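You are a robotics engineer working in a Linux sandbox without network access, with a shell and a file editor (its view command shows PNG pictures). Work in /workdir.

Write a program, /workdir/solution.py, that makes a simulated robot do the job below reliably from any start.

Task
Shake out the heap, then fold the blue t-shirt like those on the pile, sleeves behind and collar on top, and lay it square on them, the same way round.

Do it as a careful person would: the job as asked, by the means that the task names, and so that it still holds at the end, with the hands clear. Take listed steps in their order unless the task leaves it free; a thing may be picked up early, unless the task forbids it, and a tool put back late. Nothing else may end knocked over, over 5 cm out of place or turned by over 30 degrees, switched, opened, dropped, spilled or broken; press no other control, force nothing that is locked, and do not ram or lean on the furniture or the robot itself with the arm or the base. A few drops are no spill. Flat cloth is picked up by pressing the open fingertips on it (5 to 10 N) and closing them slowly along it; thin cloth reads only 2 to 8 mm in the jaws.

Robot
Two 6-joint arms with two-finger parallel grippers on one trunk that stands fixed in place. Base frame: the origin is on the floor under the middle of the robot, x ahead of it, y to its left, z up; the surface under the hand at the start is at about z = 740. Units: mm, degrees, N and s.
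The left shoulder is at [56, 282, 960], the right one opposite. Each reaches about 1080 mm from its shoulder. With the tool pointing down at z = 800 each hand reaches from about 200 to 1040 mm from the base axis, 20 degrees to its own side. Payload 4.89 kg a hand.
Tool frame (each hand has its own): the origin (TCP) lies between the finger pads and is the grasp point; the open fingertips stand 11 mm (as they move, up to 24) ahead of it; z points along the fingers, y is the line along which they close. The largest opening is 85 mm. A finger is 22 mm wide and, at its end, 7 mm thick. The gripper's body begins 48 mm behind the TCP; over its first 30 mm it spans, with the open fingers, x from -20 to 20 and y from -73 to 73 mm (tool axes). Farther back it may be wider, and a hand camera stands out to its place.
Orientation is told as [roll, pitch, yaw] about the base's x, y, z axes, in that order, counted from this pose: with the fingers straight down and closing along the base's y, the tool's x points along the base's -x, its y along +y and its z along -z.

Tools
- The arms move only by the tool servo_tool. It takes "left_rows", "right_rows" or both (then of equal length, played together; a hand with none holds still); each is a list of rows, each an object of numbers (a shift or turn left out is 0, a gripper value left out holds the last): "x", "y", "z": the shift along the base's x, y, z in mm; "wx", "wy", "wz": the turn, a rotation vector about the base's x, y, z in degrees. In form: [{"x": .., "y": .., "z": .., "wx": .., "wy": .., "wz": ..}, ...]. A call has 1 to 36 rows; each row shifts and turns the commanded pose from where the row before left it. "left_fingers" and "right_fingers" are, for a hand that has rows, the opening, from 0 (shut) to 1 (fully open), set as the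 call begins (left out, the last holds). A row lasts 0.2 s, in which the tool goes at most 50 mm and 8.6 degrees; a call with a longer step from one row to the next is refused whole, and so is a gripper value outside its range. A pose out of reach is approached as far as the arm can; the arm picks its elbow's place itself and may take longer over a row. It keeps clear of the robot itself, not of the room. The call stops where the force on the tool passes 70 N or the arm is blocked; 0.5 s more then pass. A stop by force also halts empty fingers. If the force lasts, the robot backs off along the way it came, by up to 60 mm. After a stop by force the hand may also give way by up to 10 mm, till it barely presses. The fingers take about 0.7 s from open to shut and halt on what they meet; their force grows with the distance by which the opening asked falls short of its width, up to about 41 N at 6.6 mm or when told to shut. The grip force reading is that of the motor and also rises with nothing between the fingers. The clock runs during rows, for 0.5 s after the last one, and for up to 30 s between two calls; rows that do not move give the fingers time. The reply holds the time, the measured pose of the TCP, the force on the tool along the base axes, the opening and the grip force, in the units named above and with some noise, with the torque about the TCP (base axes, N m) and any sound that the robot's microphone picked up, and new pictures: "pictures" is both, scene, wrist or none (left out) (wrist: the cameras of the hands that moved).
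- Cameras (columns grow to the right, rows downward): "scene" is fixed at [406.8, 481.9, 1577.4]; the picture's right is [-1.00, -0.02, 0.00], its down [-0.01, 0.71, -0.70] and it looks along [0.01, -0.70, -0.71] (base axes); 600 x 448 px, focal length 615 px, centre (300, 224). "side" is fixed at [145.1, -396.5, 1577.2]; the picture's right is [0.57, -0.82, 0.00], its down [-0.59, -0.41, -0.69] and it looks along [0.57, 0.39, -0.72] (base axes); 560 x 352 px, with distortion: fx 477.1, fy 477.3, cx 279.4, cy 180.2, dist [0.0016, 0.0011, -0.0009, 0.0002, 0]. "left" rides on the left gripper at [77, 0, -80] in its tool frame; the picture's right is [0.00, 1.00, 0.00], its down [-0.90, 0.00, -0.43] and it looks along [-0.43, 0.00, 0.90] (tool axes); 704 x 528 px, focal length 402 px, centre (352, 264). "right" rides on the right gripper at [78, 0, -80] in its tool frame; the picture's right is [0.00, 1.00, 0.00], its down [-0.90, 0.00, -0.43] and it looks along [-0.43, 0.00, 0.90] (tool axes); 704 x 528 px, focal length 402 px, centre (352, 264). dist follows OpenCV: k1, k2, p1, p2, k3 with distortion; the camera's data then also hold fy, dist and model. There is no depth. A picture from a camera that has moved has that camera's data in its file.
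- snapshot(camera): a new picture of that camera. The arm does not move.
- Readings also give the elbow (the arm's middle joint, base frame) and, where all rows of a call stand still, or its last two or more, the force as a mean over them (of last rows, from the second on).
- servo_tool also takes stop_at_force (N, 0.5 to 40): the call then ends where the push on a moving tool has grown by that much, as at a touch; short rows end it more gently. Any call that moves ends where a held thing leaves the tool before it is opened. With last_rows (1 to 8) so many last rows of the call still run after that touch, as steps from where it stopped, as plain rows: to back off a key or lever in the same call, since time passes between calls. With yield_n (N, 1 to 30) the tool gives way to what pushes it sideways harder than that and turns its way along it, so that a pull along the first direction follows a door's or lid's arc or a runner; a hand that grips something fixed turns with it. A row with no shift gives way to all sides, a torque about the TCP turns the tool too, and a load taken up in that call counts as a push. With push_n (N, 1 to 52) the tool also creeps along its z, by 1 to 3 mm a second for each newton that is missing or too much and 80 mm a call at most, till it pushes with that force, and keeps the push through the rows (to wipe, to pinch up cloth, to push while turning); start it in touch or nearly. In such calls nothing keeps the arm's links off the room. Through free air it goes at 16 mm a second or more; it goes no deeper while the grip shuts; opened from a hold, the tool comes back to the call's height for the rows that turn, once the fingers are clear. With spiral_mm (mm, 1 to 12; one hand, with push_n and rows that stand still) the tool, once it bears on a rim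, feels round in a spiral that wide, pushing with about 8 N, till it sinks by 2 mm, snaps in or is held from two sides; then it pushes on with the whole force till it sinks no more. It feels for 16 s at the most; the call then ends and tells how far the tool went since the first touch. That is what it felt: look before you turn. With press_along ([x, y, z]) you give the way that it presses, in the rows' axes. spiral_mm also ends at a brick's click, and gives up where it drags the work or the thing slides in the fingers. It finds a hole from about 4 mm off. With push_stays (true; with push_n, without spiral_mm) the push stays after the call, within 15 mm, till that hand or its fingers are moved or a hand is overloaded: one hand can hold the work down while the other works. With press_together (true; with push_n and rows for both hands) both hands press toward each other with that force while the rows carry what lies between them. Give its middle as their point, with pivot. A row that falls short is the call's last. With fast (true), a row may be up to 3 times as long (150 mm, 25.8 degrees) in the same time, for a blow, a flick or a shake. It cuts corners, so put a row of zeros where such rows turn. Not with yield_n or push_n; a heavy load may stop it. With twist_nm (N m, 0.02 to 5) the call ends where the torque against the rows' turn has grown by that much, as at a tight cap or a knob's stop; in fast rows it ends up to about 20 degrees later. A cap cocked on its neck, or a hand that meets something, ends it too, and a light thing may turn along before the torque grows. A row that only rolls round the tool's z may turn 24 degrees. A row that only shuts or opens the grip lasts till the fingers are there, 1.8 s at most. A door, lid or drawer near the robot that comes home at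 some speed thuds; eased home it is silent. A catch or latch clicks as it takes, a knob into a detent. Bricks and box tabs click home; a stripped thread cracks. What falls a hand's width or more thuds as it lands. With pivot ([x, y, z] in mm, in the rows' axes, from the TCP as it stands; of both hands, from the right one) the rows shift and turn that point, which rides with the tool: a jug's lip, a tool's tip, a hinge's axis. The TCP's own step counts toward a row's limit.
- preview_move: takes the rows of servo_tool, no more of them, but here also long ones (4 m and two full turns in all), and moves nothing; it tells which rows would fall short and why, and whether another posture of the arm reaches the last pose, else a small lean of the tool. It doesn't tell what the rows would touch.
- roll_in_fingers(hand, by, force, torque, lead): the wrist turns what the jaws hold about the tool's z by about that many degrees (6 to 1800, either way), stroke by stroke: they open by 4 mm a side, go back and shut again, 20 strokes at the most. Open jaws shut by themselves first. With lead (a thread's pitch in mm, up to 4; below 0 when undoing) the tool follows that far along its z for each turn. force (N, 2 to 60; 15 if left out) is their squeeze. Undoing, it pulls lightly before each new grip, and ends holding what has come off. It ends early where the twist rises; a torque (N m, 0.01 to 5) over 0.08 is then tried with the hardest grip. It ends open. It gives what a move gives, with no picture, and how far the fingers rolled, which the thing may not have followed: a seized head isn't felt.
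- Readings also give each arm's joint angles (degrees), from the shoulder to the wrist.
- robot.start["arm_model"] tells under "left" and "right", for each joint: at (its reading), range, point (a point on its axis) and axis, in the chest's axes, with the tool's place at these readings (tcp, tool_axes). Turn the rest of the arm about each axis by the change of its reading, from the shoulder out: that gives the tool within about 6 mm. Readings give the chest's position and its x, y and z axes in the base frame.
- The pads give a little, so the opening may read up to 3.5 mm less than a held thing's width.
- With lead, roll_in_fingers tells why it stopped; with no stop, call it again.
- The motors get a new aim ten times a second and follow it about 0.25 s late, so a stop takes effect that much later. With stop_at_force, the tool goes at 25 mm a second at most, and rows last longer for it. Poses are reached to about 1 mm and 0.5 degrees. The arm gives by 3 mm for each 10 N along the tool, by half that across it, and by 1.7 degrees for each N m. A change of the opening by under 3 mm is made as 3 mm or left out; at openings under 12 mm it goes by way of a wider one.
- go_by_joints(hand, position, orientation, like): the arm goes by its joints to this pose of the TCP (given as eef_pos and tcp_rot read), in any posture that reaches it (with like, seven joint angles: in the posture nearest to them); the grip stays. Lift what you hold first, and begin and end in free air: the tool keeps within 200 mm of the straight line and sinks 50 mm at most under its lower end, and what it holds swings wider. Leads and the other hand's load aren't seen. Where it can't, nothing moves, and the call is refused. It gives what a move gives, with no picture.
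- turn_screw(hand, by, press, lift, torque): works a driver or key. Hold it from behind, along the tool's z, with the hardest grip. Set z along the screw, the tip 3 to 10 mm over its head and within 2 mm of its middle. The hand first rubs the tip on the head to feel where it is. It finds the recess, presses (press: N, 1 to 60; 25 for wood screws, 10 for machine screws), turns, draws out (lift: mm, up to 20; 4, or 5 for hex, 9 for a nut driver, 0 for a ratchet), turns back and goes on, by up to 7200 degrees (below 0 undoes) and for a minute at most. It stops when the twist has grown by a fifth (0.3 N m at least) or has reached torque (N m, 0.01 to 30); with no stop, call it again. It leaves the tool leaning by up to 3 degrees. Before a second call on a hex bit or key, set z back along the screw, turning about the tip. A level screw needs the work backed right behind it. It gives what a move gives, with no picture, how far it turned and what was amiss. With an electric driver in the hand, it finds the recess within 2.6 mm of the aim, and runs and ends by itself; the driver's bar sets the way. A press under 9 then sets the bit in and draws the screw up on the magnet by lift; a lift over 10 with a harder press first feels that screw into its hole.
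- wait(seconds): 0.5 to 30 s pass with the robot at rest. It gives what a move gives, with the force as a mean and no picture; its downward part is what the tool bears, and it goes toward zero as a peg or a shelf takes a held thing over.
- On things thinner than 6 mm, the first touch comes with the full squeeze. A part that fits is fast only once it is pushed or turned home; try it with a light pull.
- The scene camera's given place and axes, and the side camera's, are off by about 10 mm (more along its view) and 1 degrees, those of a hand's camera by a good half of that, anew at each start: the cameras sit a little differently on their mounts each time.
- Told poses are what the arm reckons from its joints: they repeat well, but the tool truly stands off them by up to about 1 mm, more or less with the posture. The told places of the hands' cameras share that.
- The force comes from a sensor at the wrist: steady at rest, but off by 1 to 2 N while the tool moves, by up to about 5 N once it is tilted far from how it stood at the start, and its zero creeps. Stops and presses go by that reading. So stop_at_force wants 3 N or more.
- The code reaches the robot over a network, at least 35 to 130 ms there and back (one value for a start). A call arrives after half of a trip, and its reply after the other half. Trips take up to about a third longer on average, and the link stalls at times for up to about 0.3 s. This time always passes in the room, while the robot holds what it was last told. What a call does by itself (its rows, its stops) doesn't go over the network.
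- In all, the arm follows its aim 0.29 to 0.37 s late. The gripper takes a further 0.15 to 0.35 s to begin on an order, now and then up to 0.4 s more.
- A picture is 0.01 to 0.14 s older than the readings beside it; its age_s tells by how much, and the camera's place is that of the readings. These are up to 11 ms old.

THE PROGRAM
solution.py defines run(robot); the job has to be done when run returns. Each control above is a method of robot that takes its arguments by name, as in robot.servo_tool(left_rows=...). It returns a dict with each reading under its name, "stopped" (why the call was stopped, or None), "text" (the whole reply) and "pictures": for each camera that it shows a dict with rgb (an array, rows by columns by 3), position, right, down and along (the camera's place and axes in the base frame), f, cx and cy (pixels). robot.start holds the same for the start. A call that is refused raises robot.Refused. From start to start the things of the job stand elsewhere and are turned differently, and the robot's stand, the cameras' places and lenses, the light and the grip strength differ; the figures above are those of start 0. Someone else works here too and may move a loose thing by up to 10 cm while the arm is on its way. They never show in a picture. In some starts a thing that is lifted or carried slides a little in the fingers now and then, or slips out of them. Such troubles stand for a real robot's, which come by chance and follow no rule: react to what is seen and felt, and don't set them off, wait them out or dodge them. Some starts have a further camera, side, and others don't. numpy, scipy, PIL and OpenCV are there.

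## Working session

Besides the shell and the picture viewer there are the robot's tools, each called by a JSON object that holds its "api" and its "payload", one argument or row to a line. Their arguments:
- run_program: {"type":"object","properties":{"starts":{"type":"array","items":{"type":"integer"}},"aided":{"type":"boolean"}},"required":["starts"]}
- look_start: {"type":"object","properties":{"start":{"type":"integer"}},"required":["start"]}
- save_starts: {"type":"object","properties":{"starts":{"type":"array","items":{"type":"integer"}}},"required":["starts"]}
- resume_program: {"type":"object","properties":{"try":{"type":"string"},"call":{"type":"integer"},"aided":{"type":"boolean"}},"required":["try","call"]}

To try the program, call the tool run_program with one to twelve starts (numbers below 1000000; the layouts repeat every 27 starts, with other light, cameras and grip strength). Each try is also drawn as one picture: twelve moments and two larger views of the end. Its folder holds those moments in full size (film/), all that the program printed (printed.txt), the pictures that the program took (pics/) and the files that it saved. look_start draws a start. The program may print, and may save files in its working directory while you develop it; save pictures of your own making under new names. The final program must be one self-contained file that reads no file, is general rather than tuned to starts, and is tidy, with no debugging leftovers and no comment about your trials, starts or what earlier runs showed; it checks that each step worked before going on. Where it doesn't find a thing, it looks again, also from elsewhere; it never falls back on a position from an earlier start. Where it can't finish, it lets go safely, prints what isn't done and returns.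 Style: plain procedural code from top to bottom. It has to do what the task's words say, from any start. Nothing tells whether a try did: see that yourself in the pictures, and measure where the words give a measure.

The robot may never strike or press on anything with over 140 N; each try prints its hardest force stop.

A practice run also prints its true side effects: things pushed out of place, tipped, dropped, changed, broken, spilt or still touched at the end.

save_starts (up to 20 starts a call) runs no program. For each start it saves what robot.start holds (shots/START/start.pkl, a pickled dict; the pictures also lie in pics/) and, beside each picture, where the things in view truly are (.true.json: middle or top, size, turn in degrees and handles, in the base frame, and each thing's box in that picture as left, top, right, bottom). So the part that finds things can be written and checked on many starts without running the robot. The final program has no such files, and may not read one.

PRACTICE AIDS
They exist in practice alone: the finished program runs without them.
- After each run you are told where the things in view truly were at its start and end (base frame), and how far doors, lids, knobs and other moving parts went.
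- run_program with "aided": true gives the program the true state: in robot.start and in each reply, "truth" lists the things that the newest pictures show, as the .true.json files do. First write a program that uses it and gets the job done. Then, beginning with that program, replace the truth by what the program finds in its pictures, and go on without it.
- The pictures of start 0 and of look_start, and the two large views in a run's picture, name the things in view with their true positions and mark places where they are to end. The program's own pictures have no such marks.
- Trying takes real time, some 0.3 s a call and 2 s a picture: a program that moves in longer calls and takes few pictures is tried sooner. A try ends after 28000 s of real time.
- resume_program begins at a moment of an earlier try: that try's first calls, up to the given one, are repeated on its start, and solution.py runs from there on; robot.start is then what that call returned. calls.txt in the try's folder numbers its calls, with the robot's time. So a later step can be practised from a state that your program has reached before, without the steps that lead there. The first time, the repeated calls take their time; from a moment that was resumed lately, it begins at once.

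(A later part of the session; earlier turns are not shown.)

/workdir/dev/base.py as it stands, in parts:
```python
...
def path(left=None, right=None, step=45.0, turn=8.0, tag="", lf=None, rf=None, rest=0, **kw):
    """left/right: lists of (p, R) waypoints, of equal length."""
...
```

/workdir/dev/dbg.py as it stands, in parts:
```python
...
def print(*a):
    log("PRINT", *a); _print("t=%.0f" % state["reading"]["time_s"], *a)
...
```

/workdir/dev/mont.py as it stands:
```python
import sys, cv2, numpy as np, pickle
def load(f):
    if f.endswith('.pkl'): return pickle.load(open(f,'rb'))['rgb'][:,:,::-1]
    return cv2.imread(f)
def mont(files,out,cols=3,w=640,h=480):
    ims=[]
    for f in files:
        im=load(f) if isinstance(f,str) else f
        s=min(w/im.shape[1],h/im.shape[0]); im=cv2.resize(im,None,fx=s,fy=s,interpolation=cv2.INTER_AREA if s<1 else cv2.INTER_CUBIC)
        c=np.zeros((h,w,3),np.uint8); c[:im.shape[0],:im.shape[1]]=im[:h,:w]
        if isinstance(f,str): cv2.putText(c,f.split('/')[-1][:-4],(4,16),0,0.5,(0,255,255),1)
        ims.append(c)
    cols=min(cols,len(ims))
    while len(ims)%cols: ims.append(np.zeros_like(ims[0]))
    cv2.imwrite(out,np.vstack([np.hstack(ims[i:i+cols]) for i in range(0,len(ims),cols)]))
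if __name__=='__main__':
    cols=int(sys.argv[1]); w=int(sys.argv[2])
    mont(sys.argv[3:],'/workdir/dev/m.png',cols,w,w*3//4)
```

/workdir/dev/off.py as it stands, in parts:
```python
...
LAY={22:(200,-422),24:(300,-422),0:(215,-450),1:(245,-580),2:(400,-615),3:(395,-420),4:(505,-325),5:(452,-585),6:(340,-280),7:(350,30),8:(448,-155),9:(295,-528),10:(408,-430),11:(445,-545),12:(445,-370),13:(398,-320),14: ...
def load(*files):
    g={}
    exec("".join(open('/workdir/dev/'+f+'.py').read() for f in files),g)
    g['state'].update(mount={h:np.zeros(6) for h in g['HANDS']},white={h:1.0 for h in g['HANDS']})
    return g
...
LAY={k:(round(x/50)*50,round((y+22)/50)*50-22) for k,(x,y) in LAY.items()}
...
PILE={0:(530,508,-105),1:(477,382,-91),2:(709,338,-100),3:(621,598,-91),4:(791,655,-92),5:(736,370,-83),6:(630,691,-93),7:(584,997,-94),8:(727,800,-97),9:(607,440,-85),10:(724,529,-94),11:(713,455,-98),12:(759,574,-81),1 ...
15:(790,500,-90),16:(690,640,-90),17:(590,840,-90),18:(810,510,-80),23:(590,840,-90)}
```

View /workdir/dev/m2.png

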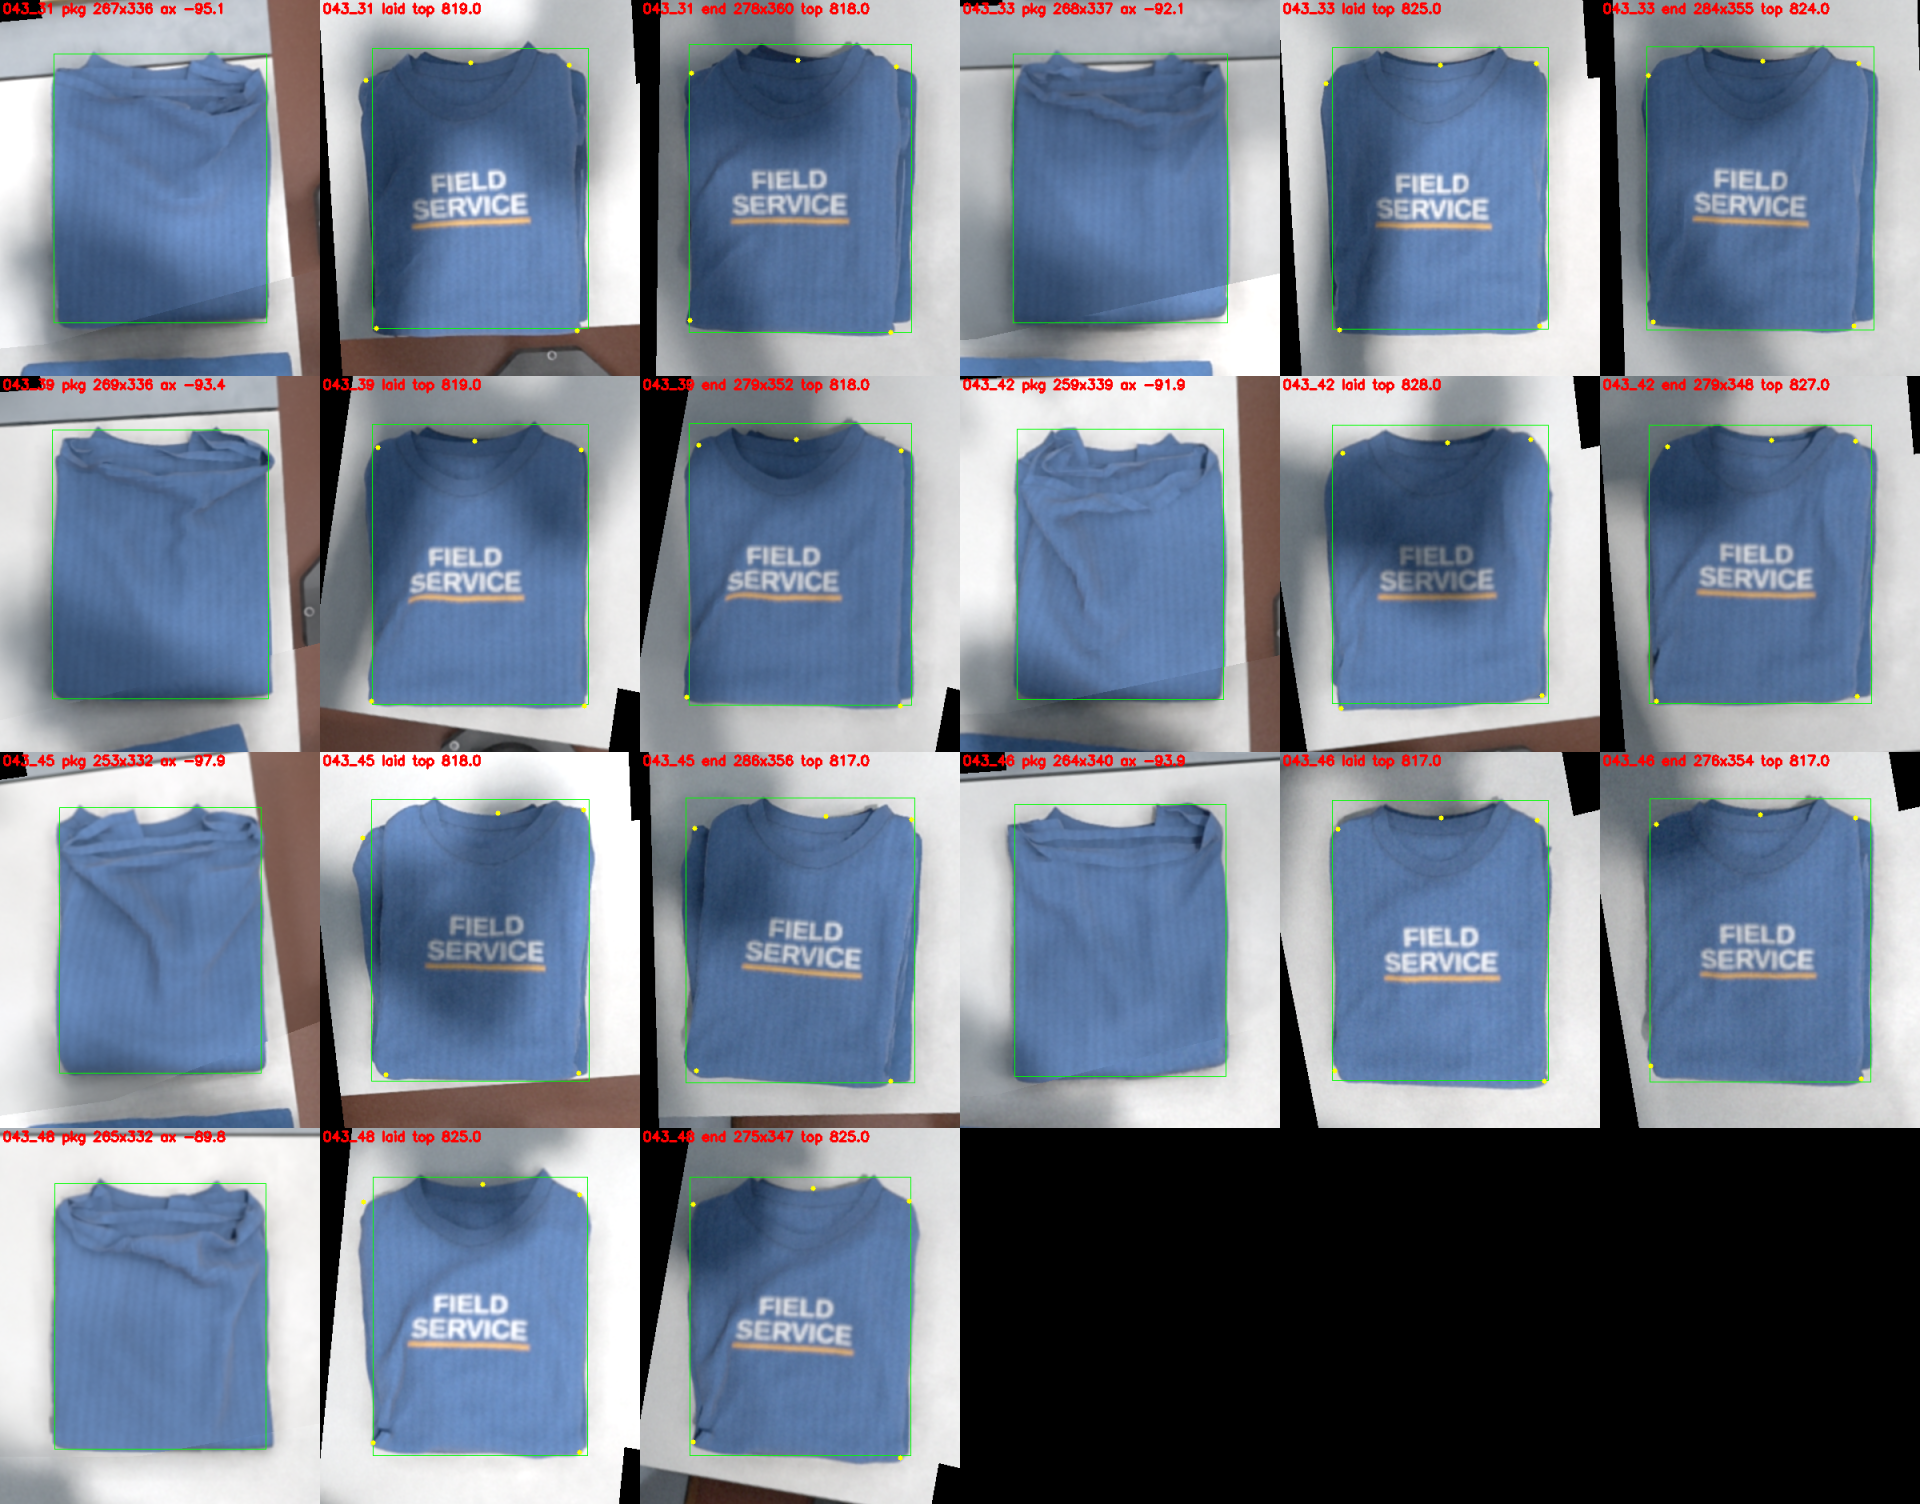

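View /workdir/dev/m.png

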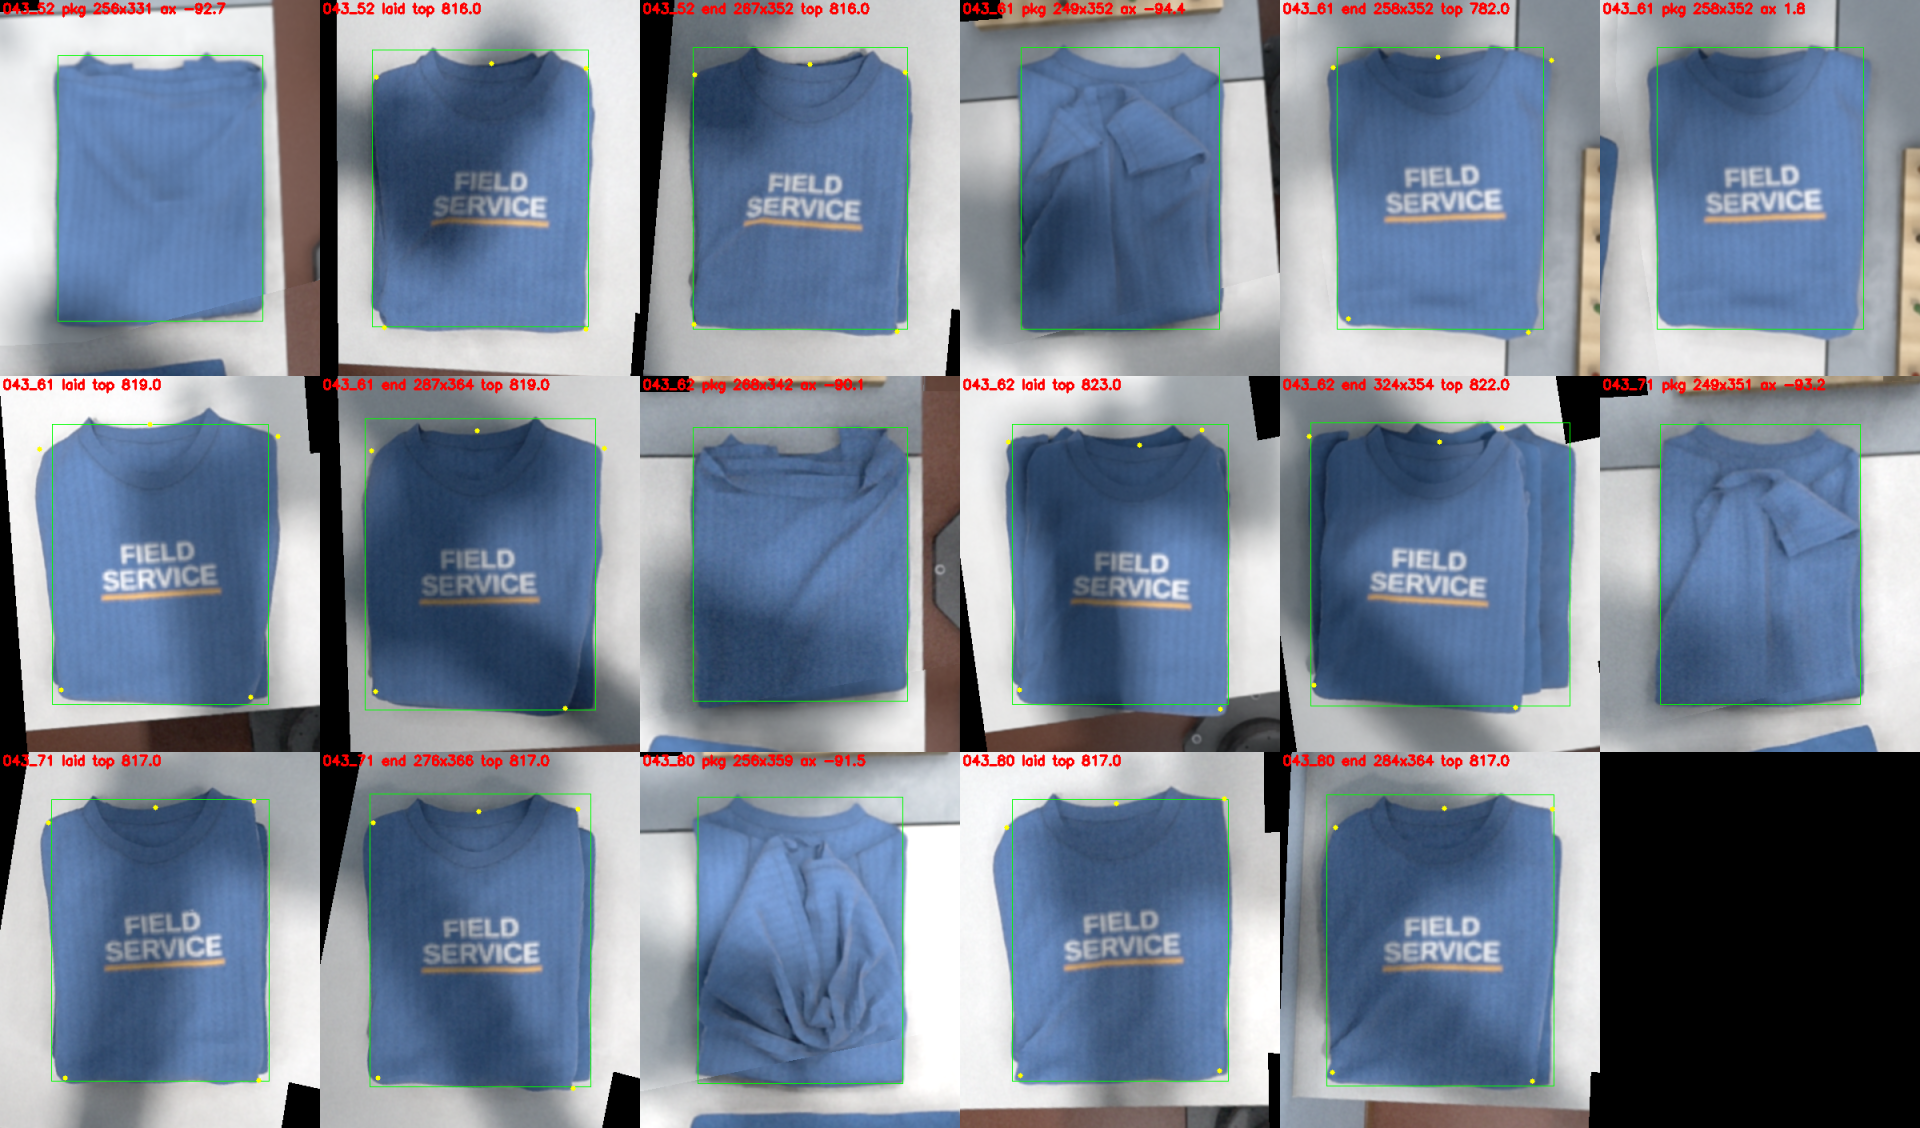

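```bash
cd /workdir/dev; python3 - <<'E'
import glob,pickle
for r in sorted(glob.glob('/workdir/runs/043*')):
    out=[]
    for f in sorted(glob.glob(r+'/v_*.pkl')):
        p=pickle.load(open(f,'rb')); t=[x for x in p['truth'] or [] if 'lies_open' in x]
        if t and 'find_shirt' in p['where'] and f.endswith('left.pkl'): out.append('%s %.2f'%(p['where'].split('/')[-3],t[0]['lies_open']))
    print(r[-11:],out, p['state']['near corner'].round())
E
python3 - <<'E'
import sys; sys.path.insert(0,'/workdir/dev')
from off import *
for s in LAY: print(s,LAY[s],PILE[s])
E
cat ed.py
```

```text
043_start31 ['lay_face_down 0.74', 'fold_far_side 0.73', 'fold_hem 0.49', 'find_package 0.25', 'find_package 0.25'] [ 500. -323.]
043_start33 ['lay_face_down 0.77', 'fold_far_side 0.73', 'fold_hem 0.51', 'find_package 0.25', 'find_package 0.25'] [ 349. -271.]
043_start39 ['lay_face_down 0.74', 'fold_far_side 0.73', 'fold_hem 0.51', 'find_package 0.25', 'find_package 0.25'] [ 450. -371.]
043_start42 ['lay_face_down 0.72', 'fold_far_side 0.74', 'fold_hem 0.48', 'fold_hem 0.49', 'fold_hem 0.49', 'find_package 0.25', 'find_package 0.25'] [ 500. -470.]
043_start45 ['lay_face_down 0.72', 'fold_far_side 0.75', 'fold_hem 0.47', 'find_package 0.24', 'find_package 0.24'] [ 550. -471.]
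043_start46 ['lay_face_down 0.70', 'fold_far_side 0.74', 'fold_hem 0.50', 'find_package 0.25', 'find_package 0.25'] [ 199. -522.]
043_start48 ['lay_face_down 0.76', 'fold_far_side 0.72', 'fold_hem 0.50', 'find_package 0.25', 'find_package 0.25'] [ 300. -622.]
043_start52 ['lay_face_down 0.71', 'fold_far_side 0.74', 'fold_hem 0.49', 'find_package 0.25', 'find_package 0.25'] [ 500. -517.]
043_start61 ['lay_face_down 0.78', 'fold_far_side 0.75', 'fold_hem 0.49', 'find_package 0.25', 'find_package 0.25', 'find_package 0.26', 'find_package 0.26'] [349.  28.]
043_start62 ['lay_face_down 0.75', 'fold_far_side 0.75', 'fold_hem 0.49', 'find_package 0.25', 'find_package 0.25'] [ 449. -172.]
043_start71 ['lay_face_down 0.76', 'fold_far_side 0.76', 'fold_hem 0.49', 'find_package 0.25', 'find_package 0.25'] [ 299. -121.]
043_start80 ['lay_face_down 0.78', 'fold_far_side 0.76', 'fold_hem 0.50', 'find_package 0.26', 'find_package 0.26'] [347. -72.]
0 (250, -472) (530, 508, -105)
1 (250, -572) (477, 382, -91)
2 (400, -622) (709, 338, -100)
3 (400, -422) (621, 598, -91)
4 (500, -322) (791, 655, -92)
5 (450, -572) (736, 370, -83)
6 (350, -272) (630, 691, -93)
7 (350, 28) (584, 997, -94)
8 (450, -172) (727, 800, -97)
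9 (300, -522) (607, 440, -85)
10 (400, -422) (724, 529, -94)
11 (450, -522) (713, 455, -98)
12 (450, -372) (759, 574, -81)
13 (400, -322) (639, 619, -85)
14 (250, -372) (564, 581, -95)
15 (500, -472) (790, 500, -90)
16 (400, -322) (690, 640, -90)
17 (300, -122) (590, 840, -90)
18 (550, -472) (810, 510, -80)
19 (200, -522) (543, 438, -99)
20 (450, -522) (738, 429, -88)
21 (300, -622) (533, 332, -84)
22 (200, -422) (412, 550, -89)
23 (300, -122) (590, 840, -90)
24 (300, -422) (546, 522, -83)
25 (500, -522) (785, 472, -86)
26 (350, -72) (563, 943, -90)
class Ed:
    def __init__(s,f): s.f=f; s.s=open(f).read()
    def rep(s,a,b):
        assert s.s.count(a)==1,(s.s.count(a),a)
        s.s=s.s.replace(a,b); s.save()
    def between(s,a,b,new):
        i=s.s.index(a); j=s.s.index(b,i+1); s.s=s.s[:i]+new+s.s[j:]; s.save()
    def save(s): open(s.f,'w').write(s.s)
```

```bash
cd /workdir; for r in runs/04[23]_start*; do echo -n "$r "; grep -h "PINCH.*fold_hem" $r/log.txt | sed 's/.*fold_hem//' | tr '\n' ' '; grep -h "BOX.*fold_hem" $r/log.txt | head -1| sed 's/.*fold_hem//'; done
```

```text
runs/042_start31  {'left': ([771.0, 269.0], -3, 0), 'right': ([578.0, 309.0], -3, 0)}  foot [676.0, 303.3] mid [656.8, -32.1] axis -93.3 w 269 l 672
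runs/042_start45  {'left': ([626.0, 250.0], -3, 0), 'right': ([826.0, 236.0], 17, 32)}  {'left': ([626.0, 250.0], -2, 0), 'right': ([825.0, 250.0], 18, 36)}  {'left': ([625.0, 263.0], -2, 0), 'right': ([824.0, 260.0], 23, 38)}  foot [726.5, 255.6] mid [707.2, -86.3] axis -93.2 w 251 l 685
runs/042_start56  {'left': ([500.0, 84.0], -2, 0), 'right': ([699.0, 82.0], -2, 0)}  foot [599.9, 96.1] mid [590.9, -240.6] axis -91.5 w 256 l 674
runs/042_start61 runs/042_start62  {'left': ([667.0, 462.0], 1, 0), 'right': ([473.0, 468.0], 21, 30)}  foot [572.2, 487.5] mid [579.7, 142.5] axis -88.8 w 212 l 690
runs/042_start71  {'left': ([672.0, 503.0], -1, 0), 'right': ([473.0, 524.0], 59, 38)}  {'left': ([574.0, 532.0], -1, 0)}  foot [573.0, 525.7] mid [564.8, 181.1] axis -91.4 w 256 l 689
runs/042_start76  {'left': ([344.0, 294.0], -1, 10), 'right': ([545.0, 286.0], -1, 0)}  foot [445.8, 303.3] mid [438.3, -35.9] axis -91.3 w 258 l 679
runs/042_start80 runs/043_start31  {'left': ([770.0, 312.0], -2, 0), 'right': ([572.0, 327.0], -2, 0)}  foot [670.1, 330.4] mid [658.2, -8.8] axis -92.0 w 254 l 679
runs/043_start33  {'left': ([707.0, 366.0], -1, 0), 'right': ([508.0, 378.0], -1, 6)}  foot [608.1, 382.7] mid [601.1, 41.5] axis -91.2 w 260 l 683
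runs/043_start39  {'left': ([722.0, 292.0], -1, 0), 'right': ([521.0, 302.0], -1, 0)}  foot [621.3, 307.9] mid [613.4, -32.0] axis -91.3 w 262 l 680
runs/043_start42  {'left': ([563.0, 238.0], -1, 0), 'right': ([759.0, 230.0], 4, 16)}  {'left': ([566.0, 246.0], 0, 0), 'right': ([763.0, 234.0], 5, 18)}  {'left': ([564.0, 255.0], 0, 0), 'right': ([760.0, 245.0], 5, 20)}  foot [664.1, 248.5] mid [661.0, -90.6] axis -90.5 w 255 l 678
runs/043_start45  {'left': ([623.0, 252.0], -3, 0), 'right': ([822.0, 230.0], 12, 32)}  foot [722.6, 254.9] mid [703.2, -85.3] axis -93.3 w 241 l 682
runs/043_start46  {'left': ([368.0, 192.0], 0, 0), 'right': ([566.0, 177.0], 0, 0)}  foot [466.9, 197.8] mid [464.8, -143.6] axis -90.3 w 259 l 683
runs/043_start48  {'left': ([462.0, 86.0], 0, 0), 'right': ([661.0, 86.0], 0, 0)}  foot [562.1, 96.6] mid [561.0, -239.0] axis -90.2 w 266 l 671
runs/043_start52  {'left': ([564.0, 190.0], -1, 0), 'right': ([765.0, 184.0], -1, 8)}  foot [665.1, 199.8] mid [657.0, -135.5] axis -91.4 w 251 l 671
runs/043_start61  {'left': ([555.0, 648.0], -1, 0)}  foot [555.6, 662.2] mid [547.8, 320.4] axis -91.3 w 250 l 684
runs/043_start62  {'left': ([711.0, 458.0], 0, 0), 'right': ([511.0, 468.0], 25, 34)}  foot [610.9, 476.1] mid [608.7, 135.3] axis -90.4 w 253 l 682
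runs/043_start71  {'left': ([573.0, 512.0], -1, 0)}  foot [572.9, 526.2] mid [566.8, 183.3] axis -91.0 w 256 l 686
runs/043_start80  {'left': ([598.0, 555.0], -1, 0)}  foot [597.6, 569.6] mid [593.1, 226.7] axis -90.8 w 257 l 686
```

```bash
cd /workdir; python3 - <<'E'
import cv2,numpy as np,glob,pickle
ims=[]
for r in ('043_start42','042_start45'):
    for f in sorted(glob.glob('/workdir/runs/%s/v_*.pkl'%r)):
        p=pickle.load(open(f,'rb'))
        if 'fold_hem/pinch' in p['where'] and f.endswith('right.pkl'):
            im=np.uint8(np.clip(p['rgb'][...,::-1]*1.6,0,255)).copy(); cv2.putText(im,r+f[-16:],(5,20),0,0.6,(0,0,255),2); ims.append(im[:440,30:670])
print(len(ims))
while len(ims)%3: ims.append(ims[0]*0)
cv2.imwrite('dev/m.png',np.vstack([np.hstack(ims[i:i+3]) for i in range(0,len(ims),3)]))
E
grep -A2 "fold_hem/pinch" runs/043_start42/log.txt | grep -v "^--" | grep -v "left \[" | cut -c1-150 | head -60
```

```text
6
#98 fold_and_stack/fold_hem/pinch/pinch t=205.3 real=1660 
     right [726.7, 223.1, 889.1] [10.0, -1.7, 3.3] F [0.9, 0.0, -0.4] w 56.0 0.1 [33.6, 67.5, 0.0, 23.6, 97.6, 82.2, 30.5]
#99 snap v_030_left fold_and_stack/fold_hem/pinch/pinch/check_unmoved [([[622.0, 256.0, 750.0], [730.0, 225.0, 764.0], [604.0, -297.0, 776.0], [738.0,
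#100 snap v_031_right fold_and_stack/fold_hem/pinch/pinch/check_unmoved [([[622.0, 256.0, 750.0], [730.0, 225.0, 764.0], [604.0, -297.0, 776.0], [738.
#101 fold_and_stack/fold_hem/pinch/pinch t=206.9 real=1666 
     right [760.5, 228.8, 794.5] [3.3, -13.0, 3.7] F [0.8, 0.1, 0.1] w 56.0 0.1 [35.8, 74.7, 0.0, 24.8, 112.2, 94.0, 31.2]
#102 fold_and_stack/fold_hem/pinch/pinch/touch_down t=209.3 real=1679 STOP stopped in row 3 (left hand): the force on the tool changed by as much as w
     right [760.5, 228.8, 794.2] [3.3, -13.0, 3.7] F [0.7, -0.2, -0.2] w 56.0 0.1 [35.8, 74.7, 0.0, 24.9, 112.4, 94.0, 31.2]
#103 fold_and_stack/fold_hem/pinch/pinch/touch_down t=211.5 real=1701 STOP stopped in row 3 (right hand): the force on the tool changed by as much as 
     right [760.3, 228.7, 766.0] [3.2, -13.0, 3.8] F [0.9, 0.2, 2.1] w 56.0 0.0 [35.8, 76.4, 0.0, 25.5, 114.7, 94.1, 31.2]
#104 fold_and_stack/fold_hem/pinch/pinch/set_fingers t=217.4 real=1777 
     right [760.9, 227.9, 767.5] [3.6, -13.2, 3.7] F [-0.1, -0.7, 12.2] w 2.4 39.0 [35.7, 76.0, 0.0, 26.2, 115.3, 93.9, 31.2]
#105 fold_and_stack/fold_hem/pinch/pinch/shift t=219.0 real=1795 
     right [760.9, 228.6, 768.2] [3.5, -13.1, 3.7] F [0.4, -0.9, 3.2] w 2.4 39.1 [35.7, 76.1, 0.0, 25.8, 114.9, 93.9, 31.2]
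#106 fold_and_stack/fold_hem/pinch/pinch/let_go/set_fingers t=221.1 real=1814 
     right [760.5, 228.6, 766.7] [3.4, -13.1, 3.7] F [0.3, -0.1, 0.8] w 56.0 0.0 [35.7, 76.2, 0.0, 25.9, 115.0, 94.0, 31.2]
#107 fold_and_stack/fold_hem/pinch/pinch/let_go/shift t=222.3 real=1822 
     right [761.1, 228.7, 811.6] [3.4, -13.1, 3.7] F [0.5, 0.0, -0.3] w 56.0 0.0 [35.7, 73.7, 0.0, 24.3, 110.9, 94.0, 31.2]
#108 fold_and_stack/fold_hem/pinch/pinch/let_go/shift t=223.5 real=1822 
     right [759.8, 227.2, 901.3] [5.6, -14.9, 3.2] F [0.8, 0.1, -0.8] w 56.0 0.1 [35.5, 67.4, 0.0, 24.9, 107.9, 93.1, 31.2]
#112 fold_and_stack/fold_hem/pinch/pinch t=233.7 real=1832 
     right [726.7, 225.5, 886.9] [10.6, -2.1, 2.5] F [0.7, 0.1, -0.5] w 56.0 0.0 [33.7, 67.1, 0.0, 24.8, 99.2, 82.1, 31.5]
#113 snap v_034_left fold_and_stack/fold_hem/pinch/pinch/check_unmoved [([[612.0, 267.0, 746.0], [723.0, 241.0, 763.0], [604.0, -273.0, 776.0], [738.0
#114 snap v_035_right fold_and_stack/fold_hem/pinch/pinch/check_unmoved [([[612.0, 267.0, 746.0], [723.0, 241.0, 763.0], [604.0, -273.0, 776.0], [738.
#115 fold_and_stack/fold_hem/pinch/pinch t=235.4 real=1837 
     right [764.1, 232.6, 794.5] [2.9, -14.9, 3.8] F [0.6, -0.2, 0.3] w 56.0 0.0 [36.2, 75.2, 0.0, 24.3, 113.7, 95.4, 31.3]
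#116 fold_and_stack/fold_hem/pinch/pinch/touch_down t=237.7 real=1847 STOP stopped in row 3 (left hand): the force on the tool changed by as much as w
     right [764.0, 233.1, 794.2] [2.9, -15.0, 3.8] F [0.6, -0.4, 0.2] w 56.0 0.0 [36.2, 75.2, 0.0, 24.3, 113.8, 95.5, 31.4]
#117 fold_and_stack/fold_hem/pinch/pinch/touch_down t=240.0 real=1865 STOP stopped in row 3 (right hand): the force on the tool changed by as much as 
     right [763.8, 233.0, 765.4] [2.8, -15.0, 3.8] F [0.8, 0.1, 2.3] w 56.0 0.5 [36.3, 77.0, 0.0, 24.9, 116.1, 95.6, 31.4]
#118 fold_and_stack/fold_hem/pinch/pinch/set_fingers t=242.7 real=1890 
     right [764.1, 232.8, 767.6] [2.8, -15.1, 3.8] F [-0.3, -1.8, 11.2] w 2.4 38.7 [36.2, 77.1, 0.0, 24.6, 115.9, 95.6, 31.3]
#119 fold_and_stack/fold_hem/pinch/pinch/shift t=244.3 real=1904 
     right [764.1, 232.7, 768.0] [2.8, -14.9, 3.8] F [1.1, -0.5, 4.2] w 2.4 38.9 [36.2, 77.0, 0.0, 24.5, 115.7, 95.6, 31.3]
#120 fold_and_stack/fold_hem/pinch/pinch/let_go/set_fingers t=246.8 real=1927 
     right [763.7, 232.8, 767.9] [2.7, -14.9, 3.9] F [0.6, -0.2, -0.1] w 56.3 0.1 [36.2, 76.9, 0.0, 24.6, 115.7, 95.6, 31.3]
#121 fold_and_stack/fold_hem/pinch/pinch/let_go/shift t=248.0 real=1934 
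     right [763.9, 232.9, 811.0] [3.2, -15.1, 3.7] F [0.3, 0.2, -0.3] w 56.3 0.1 [36.2, 74.1, 0.0, 24.3, 112.9, 95.2, 31.3]
#122 fold_and_stack/fold_hem/pinch/pinch/let_go/shift t=249.3 real=1936 
     right [763.2, 232.1, 901.2] [5.6, -17.0, 3.1] F [0.9, -0.1, -0.2] w 56.3 0.1 [35.9, 67.7, 0.0, 25.2, 110.2, 94.3, 31.3]
#126 fold_and_stack/fold_hem/pinch/pinch t=259.7 real=1946 
     right [719.9, 237.1, 885.7] [11.8, -1.5, 2.1] F [0.9, -0.4, -0.5] w 56.3 0.0 [34.2, 67.6, 0.0, 24.2, 99.4, 80.8, 32.5]
#127 snap v_038_left fold_and_stack/fold_hem/pinch/pinch/check_unmoved [([[610.0, 276.0, 747.0], [729.0, 251.0, 760.0], [601.0, -261.0, 776.0], [736.0
#128 snap v_039_right fold_and_stack/fold_hem/pinch/pinch/check_unmoved [([[610.0, 276.0, 747.0], [729.0, 251.0, 760.0], [601.0, -261.0, 776.0], [736.
#129 fold_and_stack/fold_hem/pinch/pinch t=261.3 real=1949 
     right [761.6, 242.9, 795.2] [4.1, -16.6, 3.5] F [0.9, -0.7, 0.0] w 56.3 0.1 [36.8, 74.9, 0.0, 25.6, 116.7, 95.5, 31.9]
#130 fold_and_stack/fold_hem/pinch/pinch/touch_down t=263.6 real=1962 STOP stopped in row 3 (left hand): the force on the tool changed by as much as w
     right [761.4, 242.9, 794.8] [4.1, -16.7, 3.5] F [0.5, -0.3, -0.1] w 56.3 0.0 [36.8, 74.8, 0.0, 25.9, 117.0, 95.6, 31.9]
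#131 fold_and_stack/fold_hem/pinch/pinch/touch_down t=265.8 real=1980 STOP stopped in row 3 (right hand): the force on the tool changed by as much as 
     right [761.4, 242.7, 766.8] [4.0, -16.7, 3.5] F [0.8, 0.5, 2.1] w 56.3 0.2 [36.8, 76.7, 0.0, 26.3, 119.2, 95.7, 31.9]
#132 fold_and_stack/fold_hem/pinch/pinch/set_fingers t=269.0 real=2033 
     right [762.0, 243.1, 768.0] [4.1, -17.0, 3.3] F [-0.3, 0.4, 12.4] w 3.1 38.7 [36.9, 76.7, 0.0, 26.3, 119.4, 95.8, 32.1]
#133 fold_and_stack/fold_hem/pinch/pinch/shift t=270.6 real=2056 
     right [761.7, 243.1, 768.5] [4.3, -16.6, 3.3] F [0.7, 0.4, 3.7] w 3.1 38.8 [36.8, 76.6, 0.0, 26.3, 119.1, 95.4, 32.1]
```

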